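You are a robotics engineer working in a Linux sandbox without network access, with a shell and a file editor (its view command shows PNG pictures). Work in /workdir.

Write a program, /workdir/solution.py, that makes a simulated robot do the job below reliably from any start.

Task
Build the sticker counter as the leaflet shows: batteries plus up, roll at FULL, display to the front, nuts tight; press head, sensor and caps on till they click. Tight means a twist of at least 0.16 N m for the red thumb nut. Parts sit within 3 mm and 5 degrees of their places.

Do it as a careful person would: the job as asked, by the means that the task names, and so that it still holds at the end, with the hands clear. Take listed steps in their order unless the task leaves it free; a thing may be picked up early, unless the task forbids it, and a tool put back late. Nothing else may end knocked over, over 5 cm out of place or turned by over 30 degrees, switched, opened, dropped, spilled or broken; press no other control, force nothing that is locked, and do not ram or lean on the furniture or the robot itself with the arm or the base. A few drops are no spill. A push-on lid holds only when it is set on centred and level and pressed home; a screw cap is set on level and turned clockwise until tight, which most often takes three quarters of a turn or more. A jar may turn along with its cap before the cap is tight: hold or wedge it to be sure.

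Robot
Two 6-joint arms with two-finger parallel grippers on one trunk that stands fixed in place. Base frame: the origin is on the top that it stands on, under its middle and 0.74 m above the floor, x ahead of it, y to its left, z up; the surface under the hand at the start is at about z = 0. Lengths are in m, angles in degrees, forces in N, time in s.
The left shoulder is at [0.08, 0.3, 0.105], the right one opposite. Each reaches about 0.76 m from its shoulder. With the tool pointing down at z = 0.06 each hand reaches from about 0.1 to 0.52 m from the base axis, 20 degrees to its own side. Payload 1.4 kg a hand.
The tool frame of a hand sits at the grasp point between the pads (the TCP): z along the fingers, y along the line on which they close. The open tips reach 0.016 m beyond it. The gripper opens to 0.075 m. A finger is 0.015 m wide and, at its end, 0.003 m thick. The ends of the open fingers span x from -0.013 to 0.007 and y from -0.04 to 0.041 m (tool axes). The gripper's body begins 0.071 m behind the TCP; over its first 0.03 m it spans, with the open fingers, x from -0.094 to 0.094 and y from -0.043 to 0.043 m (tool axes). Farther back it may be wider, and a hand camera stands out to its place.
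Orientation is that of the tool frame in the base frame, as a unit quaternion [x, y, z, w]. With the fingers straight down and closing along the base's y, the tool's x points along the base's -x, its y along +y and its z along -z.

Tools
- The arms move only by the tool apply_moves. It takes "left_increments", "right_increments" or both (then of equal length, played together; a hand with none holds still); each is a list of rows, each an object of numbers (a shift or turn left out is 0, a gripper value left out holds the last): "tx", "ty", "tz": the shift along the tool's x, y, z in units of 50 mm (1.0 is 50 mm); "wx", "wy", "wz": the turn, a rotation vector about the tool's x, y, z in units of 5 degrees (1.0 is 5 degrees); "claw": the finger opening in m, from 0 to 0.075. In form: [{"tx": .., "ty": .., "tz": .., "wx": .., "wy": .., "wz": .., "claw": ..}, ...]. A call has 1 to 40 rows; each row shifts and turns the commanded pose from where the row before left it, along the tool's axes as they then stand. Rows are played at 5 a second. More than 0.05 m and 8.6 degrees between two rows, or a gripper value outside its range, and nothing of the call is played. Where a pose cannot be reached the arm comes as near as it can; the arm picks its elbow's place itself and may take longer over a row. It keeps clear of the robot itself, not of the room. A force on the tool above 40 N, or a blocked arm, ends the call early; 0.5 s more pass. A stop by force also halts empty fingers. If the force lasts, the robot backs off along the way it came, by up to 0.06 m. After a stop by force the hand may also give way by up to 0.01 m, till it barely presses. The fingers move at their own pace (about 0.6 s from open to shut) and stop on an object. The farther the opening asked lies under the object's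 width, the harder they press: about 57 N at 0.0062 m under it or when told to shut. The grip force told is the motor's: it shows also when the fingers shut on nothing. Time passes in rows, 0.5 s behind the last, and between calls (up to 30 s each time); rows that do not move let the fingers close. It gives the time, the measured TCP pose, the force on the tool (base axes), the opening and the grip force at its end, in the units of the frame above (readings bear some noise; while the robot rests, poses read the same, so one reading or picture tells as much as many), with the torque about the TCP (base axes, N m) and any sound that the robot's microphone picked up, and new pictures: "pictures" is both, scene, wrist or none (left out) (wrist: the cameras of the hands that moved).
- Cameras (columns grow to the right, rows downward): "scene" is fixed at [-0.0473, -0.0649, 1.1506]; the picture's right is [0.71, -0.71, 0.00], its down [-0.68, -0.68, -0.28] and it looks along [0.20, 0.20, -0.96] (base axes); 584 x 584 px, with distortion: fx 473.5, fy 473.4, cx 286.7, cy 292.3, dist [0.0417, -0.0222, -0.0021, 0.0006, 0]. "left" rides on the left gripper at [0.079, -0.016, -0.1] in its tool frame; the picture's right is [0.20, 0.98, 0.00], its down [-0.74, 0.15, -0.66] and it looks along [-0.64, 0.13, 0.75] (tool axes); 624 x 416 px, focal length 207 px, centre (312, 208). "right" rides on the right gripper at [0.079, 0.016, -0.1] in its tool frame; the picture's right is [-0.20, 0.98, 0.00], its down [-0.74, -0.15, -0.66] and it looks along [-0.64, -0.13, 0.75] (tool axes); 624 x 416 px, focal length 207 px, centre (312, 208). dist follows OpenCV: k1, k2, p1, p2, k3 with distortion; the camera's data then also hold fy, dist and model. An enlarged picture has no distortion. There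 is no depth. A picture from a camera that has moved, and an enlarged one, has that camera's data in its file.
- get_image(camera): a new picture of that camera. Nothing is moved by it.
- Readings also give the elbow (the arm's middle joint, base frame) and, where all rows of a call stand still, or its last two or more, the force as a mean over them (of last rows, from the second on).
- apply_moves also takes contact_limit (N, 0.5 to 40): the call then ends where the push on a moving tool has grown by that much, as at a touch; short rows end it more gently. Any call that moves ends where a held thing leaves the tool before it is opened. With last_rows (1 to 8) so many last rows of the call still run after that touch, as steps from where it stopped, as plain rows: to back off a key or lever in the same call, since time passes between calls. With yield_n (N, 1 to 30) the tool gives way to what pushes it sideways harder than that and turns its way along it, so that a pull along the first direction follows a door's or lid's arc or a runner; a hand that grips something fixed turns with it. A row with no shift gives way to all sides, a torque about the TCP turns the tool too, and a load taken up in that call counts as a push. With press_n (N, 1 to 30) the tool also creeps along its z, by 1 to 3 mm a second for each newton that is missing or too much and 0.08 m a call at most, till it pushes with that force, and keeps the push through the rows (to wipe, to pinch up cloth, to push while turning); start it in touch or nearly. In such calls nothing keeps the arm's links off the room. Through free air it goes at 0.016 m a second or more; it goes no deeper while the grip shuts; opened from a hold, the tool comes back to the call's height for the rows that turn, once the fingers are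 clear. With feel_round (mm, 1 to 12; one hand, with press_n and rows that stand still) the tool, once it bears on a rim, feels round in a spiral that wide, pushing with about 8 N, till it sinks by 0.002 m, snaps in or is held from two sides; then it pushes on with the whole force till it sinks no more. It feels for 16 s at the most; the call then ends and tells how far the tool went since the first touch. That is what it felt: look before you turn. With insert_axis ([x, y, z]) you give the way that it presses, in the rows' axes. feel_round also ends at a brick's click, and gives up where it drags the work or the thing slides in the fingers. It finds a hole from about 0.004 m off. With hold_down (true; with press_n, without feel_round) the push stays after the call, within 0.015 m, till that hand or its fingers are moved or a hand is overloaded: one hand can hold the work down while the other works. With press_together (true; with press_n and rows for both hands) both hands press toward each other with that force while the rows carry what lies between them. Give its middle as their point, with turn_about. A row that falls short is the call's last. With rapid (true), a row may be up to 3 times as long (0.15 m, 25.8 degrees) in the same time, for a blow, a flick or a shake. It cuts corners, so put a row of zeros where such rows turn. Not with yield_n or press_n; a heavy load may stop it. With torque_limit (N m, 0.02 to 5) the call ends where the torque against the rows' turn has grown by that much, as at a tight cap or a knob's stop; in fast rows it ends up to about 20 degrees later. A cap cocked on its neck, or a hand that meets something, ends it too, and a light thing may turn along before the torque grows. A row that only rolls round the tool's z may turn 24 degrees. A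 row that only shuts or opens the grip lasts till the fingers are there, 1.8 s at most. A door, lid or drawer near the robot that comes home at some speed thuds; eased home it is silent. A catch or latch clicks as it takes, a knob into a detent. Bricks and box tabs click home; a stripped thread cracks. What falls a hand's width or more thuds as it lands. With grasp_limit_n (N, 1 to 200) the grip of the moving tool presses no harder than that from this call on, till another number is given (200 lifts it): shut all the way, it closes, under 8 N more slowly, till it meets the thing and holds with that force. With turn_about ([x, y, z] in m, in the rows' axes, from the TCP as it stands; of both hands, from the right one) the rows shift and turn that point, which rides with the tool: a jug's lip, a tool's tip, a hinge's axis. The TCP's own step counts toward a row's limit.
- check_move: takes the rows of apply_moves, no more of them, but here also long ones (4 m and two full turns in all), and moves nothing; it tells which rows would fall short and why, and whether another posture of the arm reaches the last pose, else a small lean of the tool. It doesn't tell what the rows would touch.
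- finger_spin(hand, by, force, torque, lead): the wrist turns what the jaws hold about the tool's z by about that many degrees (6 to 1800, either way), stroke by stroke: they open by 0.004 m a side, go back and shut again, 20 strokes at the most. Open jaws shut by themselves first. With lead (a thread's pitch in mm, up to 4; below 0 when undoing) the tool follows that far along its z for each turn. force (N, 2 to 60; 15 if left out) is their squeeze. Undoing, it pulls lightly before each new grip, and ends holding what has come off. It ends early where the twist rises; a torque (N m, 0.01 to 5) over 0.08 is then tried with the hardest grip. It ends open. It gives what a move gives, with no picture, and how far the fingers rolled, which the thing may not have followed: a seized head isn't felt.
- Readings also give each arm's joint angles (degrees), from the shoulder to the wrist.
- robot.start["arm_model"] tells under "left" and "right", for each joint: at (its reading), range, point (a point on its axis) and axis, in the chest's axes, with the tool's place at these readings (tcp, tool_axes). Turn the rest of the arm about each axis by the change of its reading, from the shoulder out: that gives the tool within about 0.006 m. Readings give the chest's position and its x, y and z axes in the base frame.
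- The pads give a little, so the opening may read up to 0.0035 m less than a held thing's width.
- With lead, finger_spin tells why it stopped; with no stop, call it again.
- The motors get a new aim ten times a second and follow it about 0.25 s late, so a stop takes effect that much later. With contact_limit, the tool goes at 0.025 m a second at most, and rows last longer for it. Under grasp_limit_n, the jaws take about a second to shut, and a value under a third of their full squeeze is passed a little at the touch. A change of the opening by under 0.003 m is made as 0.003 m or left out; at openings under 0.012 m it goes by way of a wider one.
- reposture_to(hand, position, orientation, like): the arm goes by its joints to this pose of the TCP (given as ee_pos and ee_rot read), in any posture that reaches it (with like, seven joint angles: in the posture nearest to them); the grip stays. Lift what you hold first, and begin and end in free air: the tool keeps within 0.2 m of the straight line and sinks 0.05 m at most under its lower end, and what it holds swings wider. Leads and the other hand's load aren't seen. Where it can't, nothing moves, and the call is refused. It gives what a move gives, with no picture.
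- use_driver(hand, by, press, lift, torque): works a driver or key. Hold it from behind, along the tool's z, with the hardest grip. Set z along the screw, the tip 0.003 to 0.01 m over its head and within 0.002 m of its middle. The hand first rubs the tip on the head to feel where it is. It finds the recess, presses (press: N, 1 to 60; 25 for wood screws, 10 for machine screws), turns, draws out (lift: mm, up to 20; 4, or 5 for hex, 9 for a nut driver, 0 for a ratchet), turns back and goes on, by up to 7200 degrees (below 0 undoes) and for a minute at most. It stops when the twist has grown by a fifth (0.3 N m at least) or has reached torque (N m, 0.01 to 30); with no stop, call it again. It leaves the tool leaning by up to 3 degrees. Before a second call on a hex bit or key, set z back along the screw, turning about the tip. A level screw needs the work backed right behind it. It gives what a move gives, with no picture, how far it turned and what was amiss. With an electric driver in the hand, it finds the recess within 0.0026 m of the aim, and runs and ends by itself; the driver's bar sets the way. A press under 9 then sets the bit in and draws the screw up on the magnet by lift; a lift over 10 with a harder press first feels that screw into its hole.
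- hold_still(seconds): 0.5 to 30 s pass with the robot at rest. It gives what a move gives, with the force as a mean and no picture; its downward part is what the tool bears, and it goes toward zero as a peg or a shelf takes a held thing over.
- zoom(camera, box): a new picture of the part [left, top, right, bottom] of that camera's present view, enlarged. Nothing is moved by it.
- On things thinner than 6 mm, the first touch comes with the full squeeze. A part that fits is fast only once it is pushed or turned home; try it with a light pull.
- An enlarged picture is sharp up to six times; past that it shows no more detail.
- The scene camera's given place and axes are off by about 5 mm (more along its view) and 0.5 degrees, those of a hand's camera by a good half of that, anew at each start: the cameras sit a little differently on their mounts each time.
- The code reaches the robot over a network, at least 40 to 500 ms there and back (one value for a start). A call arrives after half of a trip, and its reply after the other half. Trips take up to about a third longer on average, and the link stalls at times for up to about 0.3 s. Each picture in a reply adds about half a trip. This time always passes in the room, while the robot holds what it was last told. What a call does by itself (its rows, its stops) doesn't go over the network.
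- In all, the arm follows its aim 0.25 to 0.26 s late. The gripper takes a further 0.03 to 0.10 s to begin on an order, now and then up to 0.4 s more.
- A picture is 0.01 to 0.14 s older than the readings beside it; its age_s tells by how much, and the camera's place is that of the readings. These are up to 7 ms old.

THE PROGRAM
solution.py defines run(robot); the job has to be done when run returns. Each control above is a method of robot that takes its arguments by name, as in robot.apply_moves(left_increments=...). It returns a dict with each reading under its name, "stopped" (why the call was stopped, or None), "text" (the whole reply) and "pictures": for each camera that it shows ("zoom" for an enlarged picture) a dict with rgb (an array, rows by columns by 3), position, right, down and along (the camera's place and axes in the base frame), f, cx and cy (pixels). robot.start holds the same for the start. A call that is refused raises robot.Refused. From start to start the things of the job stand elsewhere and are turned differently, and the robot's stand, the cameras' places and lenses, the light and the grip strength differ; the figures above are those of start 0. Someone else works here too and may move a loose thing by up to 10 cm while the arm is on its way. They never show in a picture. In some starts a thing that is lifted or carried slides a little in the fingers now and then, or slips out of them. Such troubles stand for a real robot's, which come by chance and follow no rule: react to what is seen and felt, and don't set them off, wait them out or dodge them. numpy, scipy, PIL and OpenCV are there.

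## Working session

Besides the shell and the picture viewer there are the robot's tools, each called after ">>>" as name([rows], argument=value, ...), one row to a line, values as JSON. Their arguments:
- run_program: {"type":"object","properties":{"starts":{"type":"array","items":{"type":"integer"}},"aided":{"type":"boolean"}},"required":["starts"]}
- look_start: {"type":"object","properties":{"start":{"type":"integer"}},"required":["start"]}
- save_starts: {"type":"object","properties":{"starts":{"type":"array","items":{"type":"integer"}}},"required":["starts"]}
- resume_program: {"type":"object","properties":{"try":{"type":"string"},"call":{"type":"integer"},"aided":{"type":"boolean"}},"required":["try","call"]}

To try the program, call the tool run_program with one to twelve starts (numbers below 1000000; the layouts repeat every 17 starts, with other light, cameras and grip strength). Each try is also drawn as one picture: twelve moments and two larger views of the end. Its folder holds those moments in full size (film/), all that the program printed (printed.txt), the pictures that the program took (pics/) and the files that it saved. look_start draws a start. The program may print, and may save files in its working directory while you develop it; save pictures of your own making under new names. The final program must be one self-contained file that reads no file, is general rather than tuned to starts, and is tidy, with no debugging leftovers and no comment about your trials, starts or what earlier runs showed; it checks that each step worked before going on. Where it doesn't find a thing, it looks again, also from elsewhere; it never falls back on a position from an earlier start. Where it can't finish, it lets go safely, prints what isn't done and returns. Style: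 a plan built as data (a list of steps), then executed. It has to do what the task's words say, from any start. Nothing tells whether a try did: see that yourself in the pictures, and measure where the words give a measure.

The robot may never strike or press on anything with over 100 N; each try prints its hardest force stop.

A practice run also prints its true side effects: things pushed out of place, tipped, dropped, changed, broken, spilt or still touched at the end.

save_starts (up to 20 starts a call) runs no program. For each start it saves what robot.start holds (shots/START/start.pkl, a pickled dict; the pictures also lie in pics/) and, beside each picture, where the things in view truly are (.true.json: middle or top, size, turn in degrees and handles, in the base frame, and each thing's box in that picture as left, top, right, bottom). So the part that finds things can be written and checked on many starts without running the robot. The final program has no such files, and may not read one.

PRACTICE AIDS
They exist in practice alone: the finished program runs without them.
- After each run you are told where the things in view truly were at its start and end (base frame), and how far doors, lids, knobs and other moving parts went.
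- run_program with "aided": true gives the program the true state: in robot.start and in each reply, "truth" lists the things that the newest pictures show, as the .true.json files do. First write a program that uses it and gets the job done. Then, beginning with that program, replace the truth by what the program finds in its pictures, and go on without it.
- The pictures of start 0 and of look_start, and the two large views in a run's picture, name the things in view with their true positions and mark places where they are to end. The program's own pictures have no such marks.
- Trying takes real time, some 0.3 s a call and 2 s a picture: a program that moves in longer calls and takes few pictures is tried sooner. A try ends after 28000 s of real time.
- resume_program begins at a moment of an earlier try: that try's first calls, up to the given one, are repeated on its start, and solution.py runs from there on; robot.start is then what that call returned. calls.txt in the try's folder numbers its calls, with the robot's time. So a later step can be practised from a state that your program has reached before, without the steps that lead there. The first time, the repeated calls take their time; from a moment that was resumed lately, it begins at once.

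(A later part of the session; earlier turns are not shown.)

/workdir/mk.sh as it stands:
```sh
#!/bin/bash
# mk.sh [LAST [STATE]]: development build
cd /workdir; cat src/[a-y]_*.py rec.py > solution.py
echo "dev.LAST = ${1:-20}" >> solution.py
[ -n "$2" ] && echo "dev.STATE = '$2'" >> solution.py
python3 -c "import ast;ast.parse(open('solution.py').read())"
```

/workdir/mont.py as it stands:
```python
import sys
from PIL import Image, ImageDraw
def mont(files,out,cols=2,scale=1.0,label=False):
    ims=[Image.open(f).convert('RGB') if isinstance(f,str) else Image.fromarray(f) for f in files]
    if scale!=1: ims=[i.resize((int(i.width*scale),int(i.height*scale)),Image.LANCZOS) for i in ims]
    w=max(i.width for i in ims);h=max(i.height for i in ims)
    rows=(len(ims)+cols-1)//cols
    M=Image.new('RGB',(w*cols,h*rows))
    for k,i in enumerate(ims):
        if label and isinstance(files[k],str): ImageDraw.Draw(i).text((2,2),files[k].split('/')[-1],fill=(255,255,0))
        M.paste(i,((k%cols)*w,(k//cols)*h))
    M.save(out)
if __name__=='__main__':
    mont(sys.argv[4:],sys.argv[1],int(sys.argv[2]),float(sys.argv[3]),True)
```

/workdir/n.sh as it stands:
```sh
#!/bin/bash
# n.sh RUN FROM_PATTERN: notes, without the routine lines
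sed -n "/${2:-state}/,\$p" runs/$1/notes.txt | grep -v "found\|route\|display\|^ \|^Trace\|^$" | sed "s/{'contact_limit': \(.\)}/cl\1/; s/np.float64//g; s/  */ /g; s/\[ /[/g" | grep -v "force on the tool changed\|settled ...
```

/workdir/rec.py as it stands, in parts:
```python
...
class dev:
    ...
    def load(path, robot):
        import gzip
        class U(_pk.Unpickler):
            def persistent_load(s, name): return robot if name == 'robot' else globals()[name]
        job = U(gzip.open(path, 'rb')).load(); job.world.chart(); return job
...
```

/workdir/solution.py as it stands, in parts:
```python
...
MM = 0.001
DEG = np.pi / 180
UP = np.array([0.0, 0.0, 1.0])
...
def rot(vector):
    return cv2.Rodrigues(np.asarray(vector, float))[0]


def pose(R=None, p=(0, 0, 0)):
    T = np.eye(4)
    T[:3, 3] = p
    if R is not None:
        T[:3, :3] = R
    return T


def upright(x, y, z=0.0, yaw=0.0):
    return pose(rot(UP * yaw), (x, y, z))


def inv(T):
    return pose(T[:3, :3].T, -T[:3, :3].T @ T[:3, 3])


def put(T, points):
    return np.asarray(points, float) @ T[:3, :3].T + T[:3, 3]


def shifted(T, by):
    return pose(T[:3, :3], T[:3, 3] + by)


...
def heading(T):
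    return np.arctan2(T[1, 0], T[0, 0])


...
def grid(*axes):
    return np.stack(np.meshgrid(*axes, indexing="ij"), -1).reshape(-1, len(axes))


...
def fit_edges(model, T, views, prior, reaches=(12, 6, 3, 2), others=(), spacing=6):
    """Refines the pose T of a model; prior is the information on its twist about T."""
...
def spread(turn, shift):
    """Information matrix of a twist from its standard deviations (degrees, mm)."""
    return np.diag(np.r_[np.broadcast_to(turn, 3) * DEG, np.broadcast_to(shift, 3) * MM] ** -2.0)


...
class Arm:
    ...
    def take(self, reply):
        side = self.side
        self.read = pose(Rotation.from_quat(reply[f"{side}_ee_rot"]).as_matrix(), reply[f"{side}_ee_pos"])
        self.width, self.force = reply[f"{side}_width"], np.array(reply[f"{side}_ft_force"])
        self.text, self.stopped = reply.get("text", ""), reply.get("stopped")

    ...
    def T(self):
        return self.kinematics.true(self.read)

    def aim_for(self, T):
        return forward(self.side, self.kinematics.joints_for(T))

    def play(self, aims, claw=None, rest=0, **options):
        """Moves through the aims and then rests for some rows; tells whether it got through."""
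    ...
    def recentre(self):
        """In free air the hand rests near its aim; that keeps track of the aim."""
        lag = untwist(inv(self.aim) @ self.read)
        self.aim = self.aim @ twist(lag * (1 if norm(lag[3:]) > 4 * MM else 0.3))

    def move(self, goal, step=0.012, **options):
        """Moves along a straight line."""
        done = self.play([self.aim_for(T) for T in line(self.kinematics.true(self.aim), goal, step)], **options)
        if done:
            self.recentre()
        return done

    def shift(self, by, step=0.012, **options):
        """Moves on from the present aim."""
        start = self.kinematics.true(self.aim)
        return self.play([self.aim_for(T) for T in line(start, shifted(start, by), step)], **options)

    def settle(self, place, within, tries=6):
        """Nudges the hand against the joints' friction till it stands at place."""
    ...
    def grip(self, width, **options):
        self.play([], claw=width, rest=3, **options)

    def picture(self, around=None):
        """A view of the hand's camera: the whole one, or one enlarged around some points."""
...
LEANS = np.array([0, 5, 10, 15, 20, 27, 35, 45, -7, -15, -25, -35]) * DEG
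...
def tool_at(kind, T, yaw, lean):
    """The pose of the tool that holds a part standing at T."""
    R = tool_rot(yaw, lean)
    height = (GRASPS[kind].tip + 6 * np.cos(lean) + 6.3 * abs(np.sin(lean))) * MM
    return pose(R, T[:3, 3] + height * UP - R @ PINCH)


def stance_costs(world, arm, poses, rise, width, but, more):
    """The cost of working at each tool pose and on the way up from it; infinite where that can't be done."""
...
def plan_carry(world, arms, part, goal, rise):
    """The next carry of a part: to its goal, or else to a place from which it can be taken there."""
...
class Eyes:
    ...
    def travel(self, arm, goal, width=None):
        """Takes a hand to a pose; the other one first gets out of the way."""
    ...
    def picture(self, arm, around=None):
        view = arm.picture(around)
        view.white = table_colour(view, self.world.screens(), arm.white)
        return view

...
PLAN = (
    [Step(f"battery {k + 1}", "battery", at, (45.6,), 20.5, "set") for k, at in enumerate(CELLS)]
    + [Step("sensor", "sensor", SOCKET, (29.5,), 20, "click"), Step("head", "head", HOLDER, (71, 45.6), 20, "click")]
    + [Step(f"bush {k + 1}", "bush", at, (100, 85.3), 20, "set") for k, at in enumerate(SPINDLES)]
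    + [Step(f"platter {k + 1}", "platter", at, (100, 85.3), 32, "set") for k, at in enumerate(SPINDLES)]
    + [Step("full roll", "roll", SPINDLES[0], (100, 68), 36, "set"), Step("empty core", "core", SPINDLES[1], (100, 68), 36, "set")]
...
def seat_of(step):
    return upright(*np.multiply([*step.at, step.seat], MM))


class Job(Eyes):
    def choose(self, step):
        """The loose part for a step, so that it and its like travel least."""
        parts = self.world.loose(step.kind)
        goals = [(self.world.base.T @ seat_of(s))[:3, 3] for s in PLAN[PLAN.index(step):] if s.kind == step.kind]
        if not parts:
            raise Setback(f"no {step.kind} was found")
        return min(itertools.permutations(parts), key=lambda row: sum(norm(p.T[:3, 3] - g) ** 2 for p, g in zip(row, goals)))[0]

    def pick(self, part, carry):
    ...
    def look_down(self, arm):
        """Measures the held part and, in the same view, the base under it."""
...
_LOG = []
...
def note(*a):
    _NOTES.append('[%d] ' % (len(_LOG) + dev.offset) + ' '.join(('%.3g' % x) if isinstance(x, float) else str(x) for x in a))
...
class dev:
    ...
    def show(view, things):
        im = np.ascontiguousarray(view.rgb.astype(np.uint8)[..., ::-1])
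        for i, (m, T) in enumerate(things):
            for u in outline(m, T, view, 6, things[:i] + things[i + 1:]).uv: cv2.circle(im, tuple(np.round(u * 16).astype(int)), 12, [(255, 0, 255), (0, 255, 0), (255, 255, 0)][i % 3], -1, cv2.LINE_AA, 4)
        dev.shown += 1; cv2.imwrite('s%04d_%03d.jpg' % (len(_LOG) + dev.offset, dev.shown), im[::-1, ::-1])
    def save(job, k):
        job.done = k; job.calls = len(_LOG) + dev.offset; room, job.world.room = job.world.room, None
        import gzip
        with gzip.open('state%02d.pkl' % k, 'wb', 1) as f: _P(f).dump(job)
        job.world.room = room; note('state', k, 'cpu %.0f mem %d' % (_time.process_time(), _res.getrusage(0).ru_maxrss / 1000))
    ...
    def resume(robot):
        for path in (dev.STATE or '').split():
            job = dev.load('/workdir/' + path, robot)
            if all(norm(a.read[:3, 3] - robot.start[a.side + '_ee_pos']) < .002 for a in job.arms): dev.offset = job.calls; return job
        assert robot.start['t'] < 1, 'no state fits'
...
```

```bash
cd /workdir; ./n.sh 014_start6 | grep -v "direct\|chosen" | cut -c1-150
```

```text
[103] HEAD
[105] hover 0.69 sup 0.63 [0.4 1.9 1.4] [0.1 -0.1 -1.5]
[109] gripped 30.5 moved [-0.1 -0.5 -0. ] F [0.3 -0.3 0.1]
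[113] in hand sup 0.76 n 214 [0.2 -0.3 0.4 -2.8 0.1 2.9] 
[115] down at [155.6 522.3 0.3]
[119] hover 0.82 sup 0.70 [-0.8 0.1 1.1] [0.8 0.1 -2.2]
[123] gripped 30.5 moved [-0.6 -0.1 -0.3] F [-1.2 -1.3 2. ]
[127] in hand sup 0.75 n 279 [-0.2 -0.3 -0.2 -0. -0.2 0. ] 
[127] base sup 0.71 n 474 [-0.1 -0. -0. -0.3 -0.2 0.6]
[129] over 73.7 [-0.1 -0.8] tilt [-0.2 0.1] F [-0.3 0.6 0.5] w 30.5
[132] in hand sup 0.77 n 279 [-0. -0. -0. 0. 0. -0.1] 
[132] base sup 0.73 n 404 [0.1 -0. -0. -0.3 0.1 0.7]
[132] seen 46.0 [-1. -1.3] tilt [0.1 0.5] F [-0.2 -0.7 -0.5] w 30.5
[137] over 47.5 [0.2 -0.2] tilt [-0.2 0.2] F [0.5 -0.4 -0.1] w 30.5
[138] stopped at 37.5 [0.2 -0. ] tilt [-0.1 0.1] F [-0.8 0.1 0.3] w 30.5
[139] left {'press_n': 28} None F [0. -1.8 26.8] ['heard: snap']
[139] pressed to 15.6 [-1.8 -2. ] tilt [-0.2 -0.3] F [0. -1.8 26.8] w 30.5
[144] BUSH 1
[146] hover 0.85 sup 0.71 [-0.1 0.8 0.8] [0. 0.4 0. ]
[151] gripped 26 moved [-0.3 -0.1 -0.4] F [0.1 0.8 0.8]
[155] in hand sup 0.81 n 228 [-0.3 0.9 0. -0.5 -0. -0.5] 
[155] base sup 0.70 n 344 [-0.5 0.5 -0.1 -0.5 -0.3 0.1]
[156] over 103.0 [-0.5 -0.6] tilt [0. -0.1] F [-0.6 -0.6 0.6] w 26.0
[159] in hand sup 0.81 n 229 [-0.1 0. 0. -0. 0. 0. ] 
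[159] base sup 0.73 n 360 [-0.1 -0. -0.1 -0. -0.2 0.2]
[159] seen 88.1 [-0.2 -1. ] tilt [0.6 0.3] F [0.3 -0.6 0.4] w 26.0
[165] over 87.5 [-0.3 0.1] tilt [0.7 0.3] F [-0.6 1.3 -0.4] w 26.0
[166] stopped at 20.4 [0.7 -0. ] tilt [0.6 0.1] F [-1.1 0.3 0.1] w 26.0
[169] BUSH 2
[171] hover 0.86 sup 0.76 [1.6 1.5 -0.8] [0.3 -0. -0. ]
[175] gripped 26.5 moved [1.3 -0.3 -0.1] F [-0.9 -0.1 0.2]
[179] in hand sup 0.82 n 240 [0.2 0.4 0. -0.8 0. -0.8] 
[179] base sup 0.76 n 414 [0.1 -0.1 0.1 -0.2 0.7 1.2]
[180] over 102.7 [-1.2 0.2] tilt [0.6 0.1] F [-0.7 0.3 -1. ] w 26.5
[183] in hand sup 0.80 n 256 [0. -0.2 0. 0. -0. -0.1] [8. 8. 8. 8. 0.8 8. 8. 8. 1.4]
[183] base sup 0.77 n 367 [0. -0.1 0. 0.2 0.1 1. ]
[183] seen 88.6 [-0.2 1.4] tilt [0.4 0.1] F [-0.1 0. -0.7] w 26.5
[188] over 86.8 [-0.1 -0.1] tilt [0.6 0.3] F [-0.1 -0.1 -1.3] w 26.5
[189] stopped at 20.4 [0.4 1.1] tilt [0.4 -0. ] F [-0.2 0.5 -0.1] w 26.5
[192] PLATTER 1
[194] hover 0.75 sup 0.74 [0.5 0.8 -0.4] [0. 0.2 -0. ]
[200] gripped 23 moved [0.2 -1.1 -0.3] F [-0.5 0.4 0.3]
[204] in hand sup 0.73 n 301 [-0.2 0.2 0. -0.7 -0.1 0.3] 
[204] base sup 0.72 n 246 [-0. 0. -0.2 0. -0.5 -0.1]
[206] over 103.4 [0.1 -0.2] tilt [-0.1 0.2] F [0.7 -0.9 0.6] w 23.0
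[209] in hand sup 0.72 n 301 [-0. 0. 0. 0. 0. 0.] 
[209] base sup 0.75 n 248 [-0.1 -0.1 -0.1 0.3 -0.3 0. ]
[209] seen 87.6 [-0. -0.7] tilt [0.1 0. ] F [0.4 -0.2 -0.6] w 23.0
[211] over 88.3 [-0. 0.3] tilt [0.1 -0.1] F [0.2 0.8 -0.4] w 23.0
[212] stopped at 32.1 [0.7 0.6] tilt [0.2 -0.1] F [0.8 -0.8 1.5] w 23.0
[215] PLATTER 2
[217] hover 0.71 sup 0.68 [0.2 1.1 0. ] [0.1 0.3 -0. ]
[222] gripped 23 moved [0.6 -0.3 -0.9] F [-0.3 -0.3 -0.4]
[226] in hand sup 0.69 n 338 [-0. 0.2 0. -0.6 0. 0.2] 
[226] base sup 0.70 n 148 [-0.1 -0.2 0.2 -0.6 0.2 0.5]
[228] over 102.4 [-0.6 -0.4] tilt [0.2 0. ] F [-1.2 0.5 -1.3] w 23.0
[231] in hand sup 0.70 n 338 [-0. 0. 0. 0. 0. -0.] [7. 7. 7. 7. 2.6 7. 7. 7. 3.2]
[231] base sup 0.69 n 182 [-0.1 -0.3 0.2 -0.6 0.3 0.9]
[231] seen 86.3 [-0.4 0.2] tilt [0.5 0.3] F [1.3 -0.6 -0.6] w 23.0
[237] over 87.6 [0.5 0.2] tilt [0.4 -0.1] F [1.7 -0.8 -0.4] w 23.0
[238] stopped at 31.4 [1.2 -0.4] tilt [0. -0.3] F [-0.5 -0.2 0.7] w 23.0
[241] FULL ROLL
[243] hover 0.69 sup 0.78 [0.5 1.9 -0.3] [-0. 0.3 -0. ]
[247] gripped 56.5 moved [1.3 0.5 -0.3] F [0.1 -0.5 0.6]
[251] in hand sup 0.78 n 331 [-0.2 -0.1 0. -0.4 0. -0.3] 
[251] base sup 0.74 n 170 [-0. -0.1 -0.2 0.5 -0.6 0.2]
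[253] over 103.5 [-0.8 -0.4] tilt [0. -0.] F [-0.3 -0.4 -0.6] w 56.5
[256] in hand sup 0.82 n 333 [-0.3 0.1 0. 0. 0. -0.1] 
[256] base sup 0.78 n 169 [-0.1 -0. -0.1 0.5 -0.1 0.1]
[256] seen 71.1 [1. 0.1] tilt [0.2 -0.1] F [0.5 0.2 -0.2] w 56.5
[259] over 69.6 [-0.3 -0.3] tilt [0.3 -0. ] F [1.4 0.2 -0.2] w 56.5
[260] stopped at 36.1 [0.5 -0.8] tilt [0.2 -0.3] F [0.1 1. 0.1] w 56.5
[263] EMPTY CORE
[265] hover 0.84 sup 0.80 [-0.3 -2.4 0.1] [-0.2 0.1 0. ]
[269] gripped 30.2 moved [-0.5 -0.5 -0.5] F [-0.8 0.9 0.3]
[273] in hand sup 0.71 n 227 [0.3 0.1 -0. -1.6 0.1 0.1] 
[273] base sup 0.56 n 269 [-0.2 -0.2 0.2 -0.7 0.1 1.2]
[274] over 101.6 [-0.3 -0.4] tilt [0.1 0.2] F [0.4 -1.9 1.2] w 30.2
[277] in hand sup 0.70 n 226 [0.1 0.1 -0. 0. -0. -0. ] 
[277] base sup 0.62 n 207 [-0.1 -0.3 0. 0.4 -0.3 0.8]
[277] seen 71.0 [-0.5 1.1] tilt [0.4 0.3] F [1. -1.2 1.1] w 30.0
[283] over 70.4 [-0.6 -0.9] tilt [0.4 0.3] F [2. -0.6 0.4] w 30.0
[284] stopped at 35.4 [0.7 -0.3] tilt [-0.1 -0. ] F [-1.9 2.4 0.4] w 30.5
[287] FLANGE 1
[290] hover 0.89 sup 0.65 [0.8 -0.9 -0.9] [-0. 0.2 -0. ]
[295] gripped 22.5 moved [1. -0.7 0.1] F [2.1 0.8 3.4]
[298] in hand sup 0.52 n 206 [0.1 2.6 0. -0.6 0. 0. ] 
[300] down at [108.9 -91.6 1.1]
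[305] hover 0.82 sup 0.70 [-0.1 -2.6 3.1] [-0.1 0.2 0. ]
[309] gripped 22.7 moved [0.2 -0.1 0.2] F [-0.2 -0.4 0.8]
[313] in hand sup 0.71 n 204 [0.1 -0.5 -0. 0.1 0. -0.3] 
[313] base sup 0.73 n 244 [-0.1 -0. 0. -1.5 0.6 -0.2]
[315] over 102.4 [0.2 0.2] tilt [-0.1 0.2] F [-0.7 0.2 0.9] w 22.7
[318] in hand sup 0.71 n 204 [-0. -0. 0. -0. -0. 0.] 
[318] base sup 0.74 n 225 [-0.1 -0. 0.1 -1.9 1.1 -0. ]
[318] seen 88.4 [0.8 -0.4] tilt [-0.1 0.3] F [1. 0. -0.2] w 22.7
[324] over 87.0 [0. -0.2] tilt [0. 0.1] F [0.7 0.2 -0.3] w 22.7
[325] stopped at 69.6 [0.5 -0.2] tilt [-0.1 0. ] F [1. 0.3 1.4] w 22.7
[328] FLANGE 2
[331] hover 0.85 sup 0.64 [-0.3 -1.9 0.6] [-0.1 0.2 0. ]
[336] gripped 22.7 moved [0.3 -0. -0.1] F [1. 0.6 4.2]
[340] in hand sup 0.75 n 183 [-0.3 0.3 -0.1 0.2 -0.1 -0.2] 
[340] base sup 0.73 n 394 [-0.2 0.3 0.1 0.1 0.6 1.4]
[342] over 102.5 [1. -0.5] tilt [-0.4 0.1] F [-1. -1.1 -1.3] w 22.7
[345] in hand sup 0.75 n 183 [-0.1 0.1 -0. -0. -0.1 -0. ] 
[345] base sup 0.79 n 401 [-0.3 0.2 0.1 0.2 1. 1.5]
[345] seen 87.1 [0.5 -0.4] tilt [-0.6 0.2] F [0. 1.9 0.4] w 22.7
[347] over 87.7 [0.2 -0.4] tilt [-0.5 0.3] F [-1.6 -1.3 -0.4] w 22.7
[348] stopped at 83.1 [0.6 -1.9] tilt [-0.5 0.6] F [0.5 0.9 -0.1] w 22.7
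[350] in hand sup 0.75 n 183 [-0.1 0. -0. -0. -0. -0. ] 
[350] base sup 0.76 n 442 [-0.3 0.3 0.1 -0.1 0.9 1.9]
[350] seen 82.9 [0.8 -2. ] tilt [-0.7 0.6] F [0.5 0.9 -0.1] w 22.7
[356] over 86.1 [0.2 -0.6] tilt [-0.3 0.6] F [-1.5 -0.4 0.2] w 22.7
[357] stopped at 83.4 [1.1 -1.8] tilt [-0.7 0.8] F [-0.8 -0.8 -0.6] w 22.7
[359] in hand sup 0.76 n 183 [-0. -0. -0. -0.1 -0. 0.1] 
[359] base sup 0.77 n 441 [-0.3 0.3 0. 0.2 1. 1.5]
[359] seen 83.6 [0.8 -1.9] tilt [-0.7 0.8] F [-0.8 -0.8 -0.6] w 22.7
[364] over 85.5 [0.6 -0.4] tilt [-0.5 0.8] F [-1.8 -1.6 -1. ] w 22.7
[365] stopped at 83.4 [0.6 -1.6] tilt [-0.5 1.1] F [-1. -0.4 -0.1] w 22.7
[367] in hand sup 0.75 n 183 [-0. 0.1 -0. -0. -0. -0. ] 
[367] base sup 0.76 n 442 [-0.3 0.3 0. 0.3 1.1 1.6]
[367] seen 83.4 [0.5 -1.6] tilt [-0.5 1.1] F [-1. -0.4 -0.1] w 22.7
[368] right {'press_n': 10, 'feel_round': 9} None F [3.6 1.3 5.1] ['the right tool went since the first touch: [-0.0015, -0.0003, 0.0008]']
[368] felt to 68.5 [-1. -5.7] tilt [-0.5 -2.7] F [3.6 1.3 5.1] w 22.7
[372] ROLLER 1
[375] hover 0.83 sup 0.70 [-0.1 -1.8 1.3] [-0.2 0.2 0. ]
[379] gripped 16.8 moved [0.4 -1.5 0.3] F [0.5 -0.3 -0.8]
[383] in hand sup 0.76 n 233 [0.2 -0.3 0. -0.1 -0.1 -0.5] 
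[383] base sup 0.69 n 411 [-0.1 0. -0.1 0.4 -1.6 0.5]
[386] in hand sup 0.74 n 234 [0. -0. 0. 0. 0. -0.] 
[386] base sup 0.70 n 393 [0. -0.1 -0.3 1.3 -2.1 0.5]
[386] seen 82.0 [-0.5 0.6] tilt [0.1 0.2] F [-0.1 0.2 0.6] w 16.8
[387] over 80.7 [0.3 -0.3] tilt [0. 0.4] F [0. 1.3 0.2] w 16.8
[388] stopped at 34.2 [-0.4 0.4] tilt [0.2 0.2] F [-0.4 1.1 1.2] w 16.8
[391] ROLLER 2
[393] hover 0.66 sup 0.61 [-1.1 -0.8 3.2] [-0.3 -0. -0. ]
[398] gripped 16.8 moved [0.1 -0.4 -0.8] F [-0.5 -1. 2.3]
[402] in hand sup 0.78 n 242 [-0.4 -0.1 0. 0.1 0. -0.3] 
[402] base sup 0.70 n 272 [-0.3 0.1 0.2 -1.4 0.5 0.9]
[405] in hand sup 0.78 n 240 [0. -0. 0. 0. -0. -0.1] 
[405] base sup 0.71 n 286 [-0.4 -0. 0.1 -0.7 0.3 0.6]
[405] seen 82.1 [-0.9 0.6] tilt [0.1 -0.3] F [-0.4 0. 0.1] w 16.8
[407] over 81.4 [-0.1 0.2] tilt [0.1 -0.3] F [0.1 0.1 0.4] w 16.8
[408] stopped at 34.7 [0.1 0.6] tilt [-0. -0.3] F [-0.4 0.4 0.5] w 16.8
[411] ROLLER 3
[414] hover 0.72 sup 0.65 [-0.2 2. -0.1] [0.2 0.4 -0. ]
[421] gripped 16.3 moved [1.1 0.1 0. ] F [-0.5 -0.6 -0.2]
[425] in hand sup 0.68 n 210 [0.5 -0. -0. -2.3 -0.1 0.8] 
[425] base sup 0.67 n 361 [-0.1 0.4 0.2 -0.2 -0.7 0.8]
[428] in hand sup 0.68 n 213 [0. -0. -0. 0. 0. -0.1] 
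[428] base sup 0.69 n 322 [-0.1 0.6 0.3 -0.4 -0.6 1.7]
[428] seen 79.3 [0.7 0.3] tilt [-0.6 -0.2] F [1.5 2. 0.3] w 16.3
[433] over 80.2 [0.2 0.7] tilt [-0.5 -0.3] F [1.1 2.8 0.7] w 16.3
[434] stopped at 77.7 [0.5 -0.6] tilt [-0.6 -0.2] F [-0.4 -0.8 -0.4] w 16.3
[436] in hand sup 0.68 n 213 [-0. 0. 0. -0. 0. 0.] 
[436] base sup 0.65 n 332 [-0. 0.5 0.4 -1.2 -1.9 1. ]
[436] seen 78.4 [1.2 0.6] tilt [-0.6 -0.1] F [-0.4 -0.8 -0.4] w 16.3
[439] in hand sup 0.67 n 213 [-0.1 0. 0. -0. -0. 0. ] 
[439] base sup 0.67 n 332 [-0.1 0.5 0.5 -1.1 -1.8 0.8]
[439] seen 80.6 [-0.7 1.2] tilt [0. -0.2] F [-0.6 -1.4 -1.8] w 16.3
[444] over 80.8 [-0. 0.3] tilt [-0. -0.1] F [1. 0.7 0.3] w 16.3
[445] stopped at 34.4 [-0.3 -1.6] tilt [0.1 0. ] F [-0.3 0.2 0.1] w 16.3
[448] CAP 1
[451] hover 0.95 sup 0.71 [-0.8 -1.3 2.5] [-0.3 -0. -0. ]
[456] gripped 13.8 moved [-0.1 -0. -0.8] F [0.3 0. -0.7]
[460] in hand sup 0.72 n 79 [0.1 2.8 -0. -0.5 -0.1 -0. ] 
[460] base sup 0.69 n 227 [0.2 -0.3 -0.4 1.7 1.6 0.7]
[463] in hand sup 0.73 n 80 [0.1 0.4 -0. -0. -0. 0. ] 
[463] base sup 0.72 n 206 [-0.2 0. -0.3 1.3 2.1 0.4]
[463] seen 80.5 [-0.1 -1. ] tilt [0.1 0.1] F [1.6 -0.4 0.2] w 13.8
[469] over 80.4 [0. 0.9] tilt [0.1 0. ] F [0.5 -0.4 0.9] w 13.8
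[470] stopped at 69.7 [-0.3 0.1] tilt [-0. -0.1] F [-0.8 0.7 -3.6] w 13.8
[471] left {'press_n': 28} None F [1.5 -0.9 26.7] []
[471] pressed to 65.2 [-0.5 -2.1] tilt [-0. -0.1] F [1.5 -0.9 26.7] w 13.8
[476] CAP 2
[478] hover 0.95 sup 0.69 [-0.5 -0.9 1.8] [-0.2 0.1 -0. ]
[483] gripped 13.8 moved [0.5 -0.8 -0.3] F [-0.3 -0.8 0.9]
[487] in hand sup 0.67 n 81 [0. 1.6 -0. -0.5 -0.1 -0.7] 
[487] base sup 0.59 n 232 [-0.1 -0.2 -0.2 1.2 -0.6 0.8]
[490] in hand sup 0.70 n 81 [-0.1 0.3 0. -0. -0. -0. ] 
[490] base sup 0.58 n 199 [-0. -0.3 -0.3 1.7 -0.7 0.5]
[490] seen 80.0 [0.1 -0.5] tilt [0.7 0.4] F [1.4 -0.9 -0.5] w 13.8
[494] over 80.6 [0.1 0.2] tilt [0.6 0.4] F [1. -0.9 0.3] w 13.8
[495] stopped at 72.2 [-0.6 -0.1] tilt [0.4 0.3] F [-0.6 0.3 1.5] w 13.8
[496] left {'press_n': 28} None F [0.4 -0.7 25.6] ['heard: snap']
[496] pressed to 66.8 [-2.9 -0.8] tilt [0.4 -0.1] F [0.4 -0.7 25.6] w 13.8
[501] CAP 3
[504] hover 0.92 sup 0.63 [0.4 -1.2 -0.2] [0.1 -0.1 -0. ]
[509] gripped 13.5 moved [0.9 0.3 -0.3] F [-0.3 0.1 -0.4]
[513] in hand sup 0.61 n 85 [-0. -0.4 0. -0.3 -0.1 -0.1] 
[513] base sup 0.62 n 120 [0. 0.5 0.2 -2.3 0.1 0.4]
[516] in hand sup 0.61 n 85 [0. 0. -0. -0.1 -0. 0.2] 
[516] base sup 0.56 n 119 [-0.2 0.1 0.3 -3.1 -1. 0.3]
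[516] seen 81.1 [2.2 0.7] tilt [0.4 -0.3] F [-0.3 -0.8 -0.5] w 13.8
[522] over 80.4 [0.2 -0.2] tilt [0.2 -0.3] F [0. 0.2 -0.5] w 13.8
[523] stopped at 71.4 [0.5 -1. ] tilt [0.3 -0.4] F [-0.8 -0.7 -0.5] w 13.8
[524] right {'press_n': 28} None F [0.4 0.7 27.9] ['heard: snap']
[524] pressed to 65.5 [2.1 -2. ] tilt [0.9 -0.7] F [0.4 0.7 27.9] w 13.8
```

```bash
cd /workdir; grep "state 18" runs/014_start6/notes.txt; python3 - <<'E'
from lib import *
st,log=load('runs/014_start6',False)
for i,(n,kw,r) in enumerate(log):
    if 'heard' in r['text']: print(i+104,[l for l in r['text'].split('\n') if 'heard' in l],[k for k in r.keys() if not k.startswith(('left','right'))])
E
python3 mont.py v/a.png 4 0.6 $(ls runs/014_start6/s0{144,169,215,263,287,328,372,391,476,501,529}_*.jpg) $(ls runs/014_start6/s0350_*.jpg | tail -1)
```

```text
[529] state 18 cpu 66 mem 222
139 ['heard: snap'] ['stopped', 'text', 't', 'chest position', 'chest axes', 'heard', 'pictures']
470 ['heard: snap'] ['stopped', 'text', 't', 'chest position', 'chest axes', 'heard', 'stopped in row 9 (left hand)', 'pictures']
496 ['heard: snap'] ['stopped', 'text', 't', 'chest position', 'chest axes', 'heard', 'pictures']
524 ['heard: snap'] ['stopped', 'text', 't', 'chest position', 'chest axes', 'heard', 'pictures']
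```

View /workdir/v/a.png

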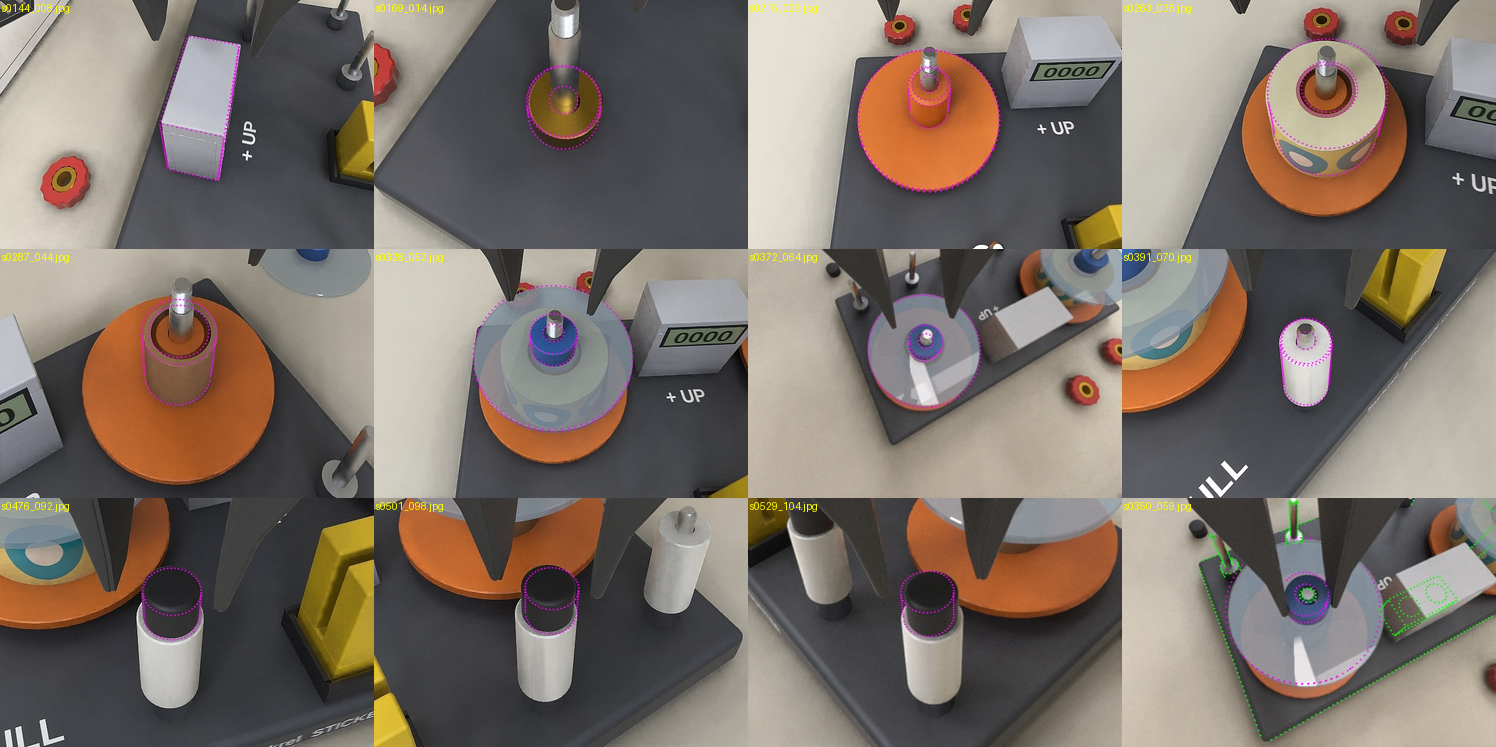

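```bash
cd /workdir; cat > x1.py <<'E'
def _run(robot):
    job=dev.resume(robot);world=job.world
    LEANS[1:]=0
    step=PLAN[18];part,goal=job.choose(step),world.base.T@seat_of(step)
    carry=plan_carry(world,job.arms,part,goal,.023);job.pick(part,carry);arm=carry.arm
    job.travel(arm,shifted(tool_at(part.kind,carry.to,carry.yaw_to,carry.lean),.023*UP))
    base=job.look_down(arm);spin=heading(inv(base)@arm.T@part.grip)
    tool=lambda z:base@upright(*np.multiply([*step.at,z],MM),spin)@inv(part.grip)
    def say(what):
        M=inv(base@upright(*np.multiply([*step.at,0],MM)))@arm.T@part.grip
        note(what,M[:3,3]/MM,'yaw %.0f'%(heading(M)/DEG),M[:2,2]/DEG,'F',arm.force,'w %.1f'%(arm.width/MM))
    arm.move(tool(103));base=job.look_down(arm);arm.settle(tool(102.5)[:3,3],.5*MM);say('over')
    arm.shift(-.022*UP,.002,contact_limit=5);say('stopped');job.look_down(arm);dev.save(job,30)
    for by in (90,360,720,720):
        r=robot.finger_spin(hand=arm.side,by=by,force=15,torque=.25,lead=1.25);arm.take(r);arm.aim=arm.read;say('spun %d'%by)
        note([l for l in r['text'].split('\n') if not l.startswith(('left_','right_','chest'))])
        v=arm.picture(put(goal,grid([-.02,.02],[-.02,.02],[0,.03])));f=fit_edges(part.model,arm.T@part.grip,[v],spread([1,1,.01],[.5,.5,4]),(8,4,2,1));note('nut at',put(inv(base),f.T[:3,3])/MM,f.support);dev.show(v,[(part.model,f.T)])
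E
./mk.sh 14 runs/014_start6/state18.pkl; cat x1.py >> solution.py
```

```text
(no output)
```

>>> resume_program(try="runs/014_start6", call=529)

```text
start 6: the program ran to its end; ended at 992 s after 28 calls; force stops 0; side effects: sc nut0 is still touched; picture: runs/015_start6/film.png
truly, at the start (base frame, m): sticker counter base middle [0.337, 0.123, 0.05], turned -90.0 degrees; brass thrust bush middle [0.487, 0.301, 0.006], turned 46.0 degrees; orange reel platter middle [0.23, 0.366, 0.018], turned 61.0 degrees; clear top flange middle [0.181, -0.319, 0.008], turned -107.0 degrees; brass thrust bush middle [0.094, 0.446, 0.006], turned 62.0 degrees; orange reel platter middle [0.392, 0.378, 0.018], turned -161.0 degrees; clear top flange middle [0.402, -0.105, 0.008], turned -123.0 degrees; full sticker roll middle [0.311, 0.514, 0.017], turned -102.0 degrees; empty card core middle [0.216, 0.162, 0.017], turned -93.0 degrees; white guide roller middle [0.241, -0.125, 0.018], turned -146.0 degrees; white guide roller middle [0.388, -0.238, 0.018], turned -8.0 degrees; green battery middle [0.189, -0.148, 0.025], turned -64.0 degrees; green battery middle [0.491, 0.107, 0.025], turned 119.0 degrees; red thumb nut middle [0.447, 0.229, 0.007], turned -106.0 degrees; red thumb nut middle [0.457, 0.167, 0.007], turned -25.0 degrees; black pin cap middle [0.307, -0.379, 0.006], turned 22.0 degrees
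truly, at the end (base frame, m): sticker counter base middle [0.337, 0.123, 0.05], turned -90.0 degrees; orange reel platter middle [0.359, 0.038, 0.05], turned 30.0 degrees; clear top flange middle [0.359, 0.038, 0.078], turned -6.0 degrees; orange reel platter middle [0.359, 0.208, 0.05], turned 169.0 degrees; clear top flange middle [0.36, 0.209, 0.078], turned -3.0 degrees; full sticker roll middle [0.359, 0.208, 0.053], turned -132.0 degrees; empty card core middle [0.358, 0.038, 0.053], turned -92.0 degrees; white guide roller middle [0.284, 0.186, 0.052], turned -46.0 degrees; white guide roller middle [0.283, 0.066, 0.052], turned -57.0 degrees; white guide roller middle [0.287, 0.008, 0.052], turned 97.0 degrees; red thumb nut middle [0.36, 0.208, 0.099], turned 40.0 degrees; red thumb nut middle [0.457, 0.167, 0.007], turned -25.0 degrees; black pin cap middle [0.287, 0.008, 0.076], turned 82.0 degrees; black pin cap middle [0.284, 0.186, 0.076], turned 173.0 degrees; black pin cap middle [0.283, 0.066, 0.076], turned 17.0 degrees; yellow fork sensor middle [0.283, 0.124, 0.047], turned 90.0 degrees
```

```bash
cd /workdir; W=500 ./n.sh 015_start6 '\['; python3 mont.py v/a.png 3 0.7 $(ls runs/015_start6/s*.jpg | tail -6)
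```

```text
[529] direct left 2.8 [0. 60. -75.]
[532] hover 0.52 sup 0.48 [-0.2 -0.9 0.4] [0.2 0.2 0. ]
[536] gripped 26.5 moved [0.2 -0.2 -0.3] F [0.2 -0.9 2. ]
[540] in hand sup 0.51 n 273 [0.1 -0.7 -0. 0.4 -0.1 0.9] 
[540] base sup 0.64 n 120 [0. -0.2 -0.1 1.6 0.9 0.5]
[543] in hand sup 0.51 n 273 [0.1 0.2 0. 0.2 -0.1 -0.2] 
[543] base sup 0.73 n 113 [0.2 -0. -0.2 1.7 0.9 -0. ]
[546] over [0. -0.3 101.7] yaw -45 [-0. 0.9] F [0.4 -0.9 0.1] w 26.5
[547] stopped [-0.4 0.6 94.3] yaw -44 [-0.2 0.6] F [0.6 -0.9 -0.4] w 26.5
[549] in hand sup 0.52 n 272 [0.1 -1.4 -0. -0.9 0.2 1.2] 
[549] base sup 0.77 n 100 [0. 0.1 -0.1 1.1 0.8 0.1]
[550] spun 90 [0.5 1. 92.3] yaw -74 [-1.1 1.2] F [-1.6 0.3 0.4] w 41.8
[550] ['t: 940.0', 'fingers rolled: 90.0', 'strokes: 2']
[551] nut at [-84.5 22.6 93.7] 0.416
[552] spun 360 [3.4 1. 98. ] yaw -73 [-0.7 1.5] F [1.8 -0.4 -0.3] w 41.8
[552] ['t: 969.0', 'fingers rolled: 360.0', 'strokes: 3']
[553] nut at [-81.4 22.1 99.8] 0.183
[554] spun 720 [1.1 1. 99.9] yaw 107 [2.8 -1.6] F [-0.3 0.3 -0.5] w 0.0
[554] ['t: 989.5', 'fingers rolled: 0.0', 'strokes: 0', 'stopped: the grip shut on nothing']
[555] nut at [-83.8 22.7 97. ] 0.266
[556] spun 720 [1.1 1. 99.8] yaw 107 [2.8 -1.6] F [-0.5 -0.2 -0.2] w 0.0
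[556] ['t: 992.0', 'fingers rolled: 0.0', 'strokes: 0', 'stopped: the jaws are shut, and hold nothing']
[557] nut at [-83.7 22.7 96.9] 0.268
```

```bash
cd /workdir; grep "state 30" runs/015_start6/notes.txt; cat > x1.py <<'E'
def _run(robot):
    job=dev.resume(robot);world=job.world;arm=job.arms[0];part=arm.load;step=PLAN[18]
    base=job.look_down(arm);z=94.
    tool=lambda z,yaw:tool_at('nut',base@upright(*np.multiply([*step.at,z],MM)),yaw,0)
    yaws=np.arange(180,-180,-8)*DEG;cost=stance_costs(world,arm,np.array([tool(85,y) for y in yaws]),.015,.036,[part],[])
    ok=cost<8;note('yaws',yaws[ok]/DEG);yaws=yaws[ok]
    y=heading(arm.T@pose(rot([0,np.pi,0])));part.grip=arm.load=None
    M=lambda r:np.array(r['left_moment'])
    arm.grip(.036)
    back=[u for u in yaws[::-1] if u>y]
    for k in range(19):
        arm.play([arm.aim_for(tool(z,u)) for u in back]);arm.recentre()
        if k%2==0 or k>12:
            T=base@upright(*np.multiply([*step.at,z],MM))
            v=arm.picture(put(T,grid([-.02,.02],[-.02,.02],[-.01,.025])));f=max((fit_edges(part.model,shifted(T,UP*d*MM),[v],spread([.3,.3,.01],[.5,.5,3]),(3,2,1)) for d in(-3,0,3)),key=lambda f:f.support)
            note('nut at',put(inv(base),f.T[:3,3])/MM,f.support,'z was',z);dev.show(v,[(part.model,f.T)]);z=.5*z+.5*put(inv(base),f.T[:3,3])[2]/MM
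        arm.grip(0,grasp_limit_n=20);m0=M(_LOG[-1][2])
        zs=np.maximum(z-1.25*(yaws[0]-yaws)/(2*np.pi),85)
        done=arm.play([arm.aim_for(tool(h,u)) for h,u in zip(zs[1:],yaws[1:])],torque_limit=.25)
        y=heading(arm.T@pose(rot([0,np.pi,0])));z=max(z-1.25*(yaws[0]-y)/(2*np.pi),85)
        note(k,'yaw %.0f'%(y/DEG),'M',m0*100,M(_LOG[-1][2])*100,'F',arm.force,'w %.1f'%(arm.width/MM),(arm.T-tool(z,y))[:3,3]/MM,_LOG[-1][2].get('heard'))
        if not done: dev.save(job,40+k)
        arm.grip(.036);back=[u for u in yaws[::-1] if u>y]
E
./mk.sh 14 runs/015_start6/state30.pkl; cat x1.py >> solution.py
```

```text
[549] state 30 cpu 6 mem 218
```

>>> resume_program(try="runs/015_start6", call=549)

```text
start 6: the program ran to its end; ended at 1157 s after 92 calls; force stops 0; side effects: none; picture: runs/016_start6/film.png
truly, at the start (base frame, m): sticker counter base middle [0.337, 0.123, 0.05], turned -90.0 degrees; brass thrust bush middle [0.487, 0.301, 0.006], turned 46.0 degrees; orange reel platter middle [0.23, 0.366, 0.018], turned 61.0 degrees; clear top flange middle [0.181, -0.319, 0.008], turned -107.0 degrees; brass thrust bush middle [0.094, 0.446, 0.006], turned 62.0 degrees; orange reel platter middle [0.392, 0.378, 0.018], turned -161.0 degrees; clear top flange middle [0.402, -0.105, 0.008], turned -123.0 degrees; full sticker roll middle [0.311, 0.514, 0.017], turned -102.0 degrees; empty card core middle [0.216, 0.162, 0.017], turned -93.0 degrees; white guide roller middle [0.241, -0.125, 0.018], turned -146.0 degrees; white guide roller middle [0.388, -0.238, 0.018], turned -8.0 degrees; green battery middle [0.189, -0.148, 0.025], turned -64.0 degrees; green battery middle [0.491, 0.107, 0.025], turned 119.0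 degrees; red thumb nut middle [0.447, 0.229, 0.007], turned -106.0 degrees; red thumb nut middle [0.457, 0.167, 0.007], turned -25.0 degrees; black pin cap middle [0.307, -0.379, 0.006], turned 22.0 degrees
truly, at the end (base frame, m): sticker counter base middle [0.337, 0.123, 0.05], turned -90.0 degrees; orange reel platter middle [0.359, 0.038, 0.05], turned 30.0 degrees; clear top flange middle [0.359, 0.038, 0.078], turned -6.0 degrees; orange reel platter middle [0.359, 0.208, 0.05], turned 169.0 degrees; clear top flange middle [0.36, 0.209, 0.078], turned -3.0 degrees; full sticker roll middle [0.359, 0.208, 0.053], turned -132.0 degrees; empty card core middle [0.358, 0.038, 0.053], turned -92.0 degrees; white guide roller middle [0.284, 0.186, 0.052], turned -46.0 degrees; white guide roller middle [0.283, 0.066, 0.052], turned -57.0 degrees; white guide roller middle [0.287, 0.008, 0.052], turned 97.0 degrees; red thumb nut middle [0.36, 0.208, 0.093], turned 118.0 degrees; red thumb nut middle [0.457, 0.167, 0.007], turned -25.0 degrees; black pin cap middle [0.287, 0.008, 0.076], turned 82.0 degrees; black pin cap middle [0.284, 0.186, 0.076], turned 173.0 degrees; black pin cap middle [0.283, 0.066, 0.076], turned 17.0 degrees; yellow fork sensor middle [0.283, 0.124, 0.047], turned 90.0 degrees
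```

```bash
cd /workdir; W=260 ./n.sh 016_start6 '\['; python3 mont.py v/a.png 4 0.55 $(ls runs/016_start6/s*.jpg | sed -n '3p;5p;7p;$p')
```

```text
[551] in hand sup 0.53 n 270 [-0.1 -0.2 -0. -0.1 0. 0.2] 
[551] base sup 0.75 n 101 [0. 0.2 -0.2 1. 0.8 0.2]
[551] yaws [100. 92. 84. 76. 68. 60. 52. 44. 36. 28. 20. 12. 4. -4. -12. -20. -28. -36. -44. -52. -60. -68. -76. -84. -92. -100. -108. -116. -124. -132. -140.]
[554] nut at [-84.6 22.2 93.5] 0.424 z was 94
[556] 0 yaw -140 M [3. 0. 3.] [-3. 3. 3.] F [0.2 -0.9 1.2] w 26.7 [1. 0.1 0.2] None
[560] 1 yaw -139 M [-8. 4. -1.] [1. -11. 1.] F [-0.4 0.4 0. ] w 25.7 [0.4 -0.4 0.6] None
[563] nut at [-84.9 22.3 90.7] 0.404 z was 92.1
[565] 2 yaw -140 M [-2. -12. 2.] [3. -6. 1.] F [-0.8 -1.1 3. ] w 26.5 [0.5 -0.2 1. ] None
[569] 3 yaw -139 M [0. 3. 1.] [2. -7. 4.] F [-0.3 -0.9 2.3] w 26.5 [0.5 -0.2 0.9] None
[572] nut at [-84.9 22.1 89.5] 0.39 z was 89.7
[574] 4 yaw -139 M [-2. -9. 3.] [-15. -12. 5.] F [-0.4 -0.1 1.1] w 25.7 [0.5 -0.2 1. ] None
[578] 5 yaw -139 M [1. 17. 2.] [-5. -9. 0.] F [0. -2. 2.6] w 26.5 [0.4 -0.4 0.7] None
[581] nut at [-84.7 22.1 87.6] 0.425 z was 87.9
[583] 6 yaw -139 M [-2. 11. -4.] [1. 0. 6.] F [0.7 -2.1 2.9] w 26.5 [0.8 0.1 1. ] None
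[587] 7 yaw -139 M [2. 7. 5.] [1. 1. 4.] F [1.5 -1.7 1.6] w 25.7 [0.2 -0.7 0.2] None
[590] nut at [-85. 21.8 85.9] 0.425 z was 86.1
[592] 8 yaw -139 M [0. 2. -3.] [5. 4. 18.] F [1.2 -0.9 2.7] w 26.7 [0.5 -0.2 0.8] None
[596] left {'torque_limit': 0.25} stopped in row 3 (left hand): the torque grew by the amount asked; the commanded pose is now the measured one F [1.9 0.2 2.4] []
[596] 9 yaw 88 M [3. -8. -3.] [6. 20. -20.] F [1.9 0.2 2.4] w 25.7 [0.8 0.9 0.9] None
[599] nut at [-85. 22.1 84.9] 0.416 z was 85.1
[601] left {'torque_limit': 0.25} stopped in row 3 (left hand): the torque grew by the amount asked; the commanded pose is now the measured one F [0.6 0.5 2.2] []
[601] 10 yaw 84 M [-2. 9. 0.] [1. 0. -10.] F [0.6 0.5 2.2] w 25.7 [1.1 0.8 0.3] None
[605] left {'torque_limit': 0.25} stopped in row 3 (left hand): the torque grew by the amount asked; the commanded pose is now the measured one F [1.2 -1.5 1.5] []
[605] 11 yaw 83 M [-1. -1. -3.] [5. 10. -7.] F [1.2 -1.5 1.5] w 25.7 [1.1 1.6 0.9] None
[608] nut at [-85. 22.1 84.7] 0.403 z was 85
[610] left {'torque_limit': 0.25} stopped in row 3 (left hand): the torque grew by the amount asked; the commanded pose is now the measured one F [1.3 0.3 1.5] []
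[610] 12 yaw 83 M [-3. 0. 0.] [2. 1. -24.] F [1.3 0.3 1.5] w 25.5 [1.1 1.7 0.2] None
[613] nut at [-85. 22.2 84.7] 0.428 z was 85
[615] left {'torque_limit': 0.25} stopped in row 4 (left hand): the torque grew by the amount asked; the commanded pose is now the measured one F [2.4 -0.7 0.7] []
[615] 13 yaw 81 M [2. 17. -4.] [7. 13. -16.] F [2.4 -0.7 0.7] w 25.7 [1. 0.8 0.5] None
[618] nut at [-84.9 22.3 85.2] 0.432 z was 85
[620] left {'torque_limit': 0.25} stopped in row 4 (left hand): the torque grew by the amount asked; the commanded pose is now the measured one F [0.7 0.1 1.8] []
[620] 14 yaw 81 M [-2. 13. -1.] [2. 2. -13.] F [0.7 0.1 1.8] w 25.7 [1.3 1.1 0.1] None
[623] nut at [-85.2 22.3 84.9] 0.415 z was 85.1
[625] left {'torque_limit': 0.25} stopped in row 4 (left hand): the torque grew by the amount asked; the commanded pose is now the measured one F [0.9 -0.7 1.6] []
[625] 15 yaw 80 M [-2. 11. 2.] [1. -2. -3.] F [0.9 -0.7 1.6] w 25.7 [1.2 1. 0.7] None
[628] nut at [-85.1 22.2 84.8] 0.425 z was 85
[630] left {'torque_limit': 0.25} stopped in row 4 (left hand): the torque grew by the amount asked; the commanded pose is now the measured one F [1.4 0. 1.9] []
[630] 16 yaw 81 M [1. 0. 0.] [8. 9. -9.] F [1.4 0. 1.9] w 25.7 [1. 0.7 0.7] None
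[633] nut at [-85. 22.2 85. ] 0.429 z was 85
[635] left {'torque_limit': 0.25} stopped in row 4 (left hand): the torque grew by the amount asked; the commanded pose is now the measured one F [1.1 -0.1 2.3] []
[635] 17 yaw 81 M [1. 17. 1.] [4. 14. -15.] F [1.1 -0.1 2.3] w 25.7 [1. 1.3 0.3] None
[638] nut at [-85.1 22.3 84.8] 0.429 z was 85
[640] left {'torque_limit': 0.25} stopped in row 4 (left hand): the torque grew by the amount asked; the commanded pose is now the measured one F [1.3 -0.8 2. ] []
[640] 18 yaw 81 M [3. 13. 1.] [8. 5. -18.] F [1.3 -0.8 2. ] w 25.7 [1. 0.6 0.7] None
```

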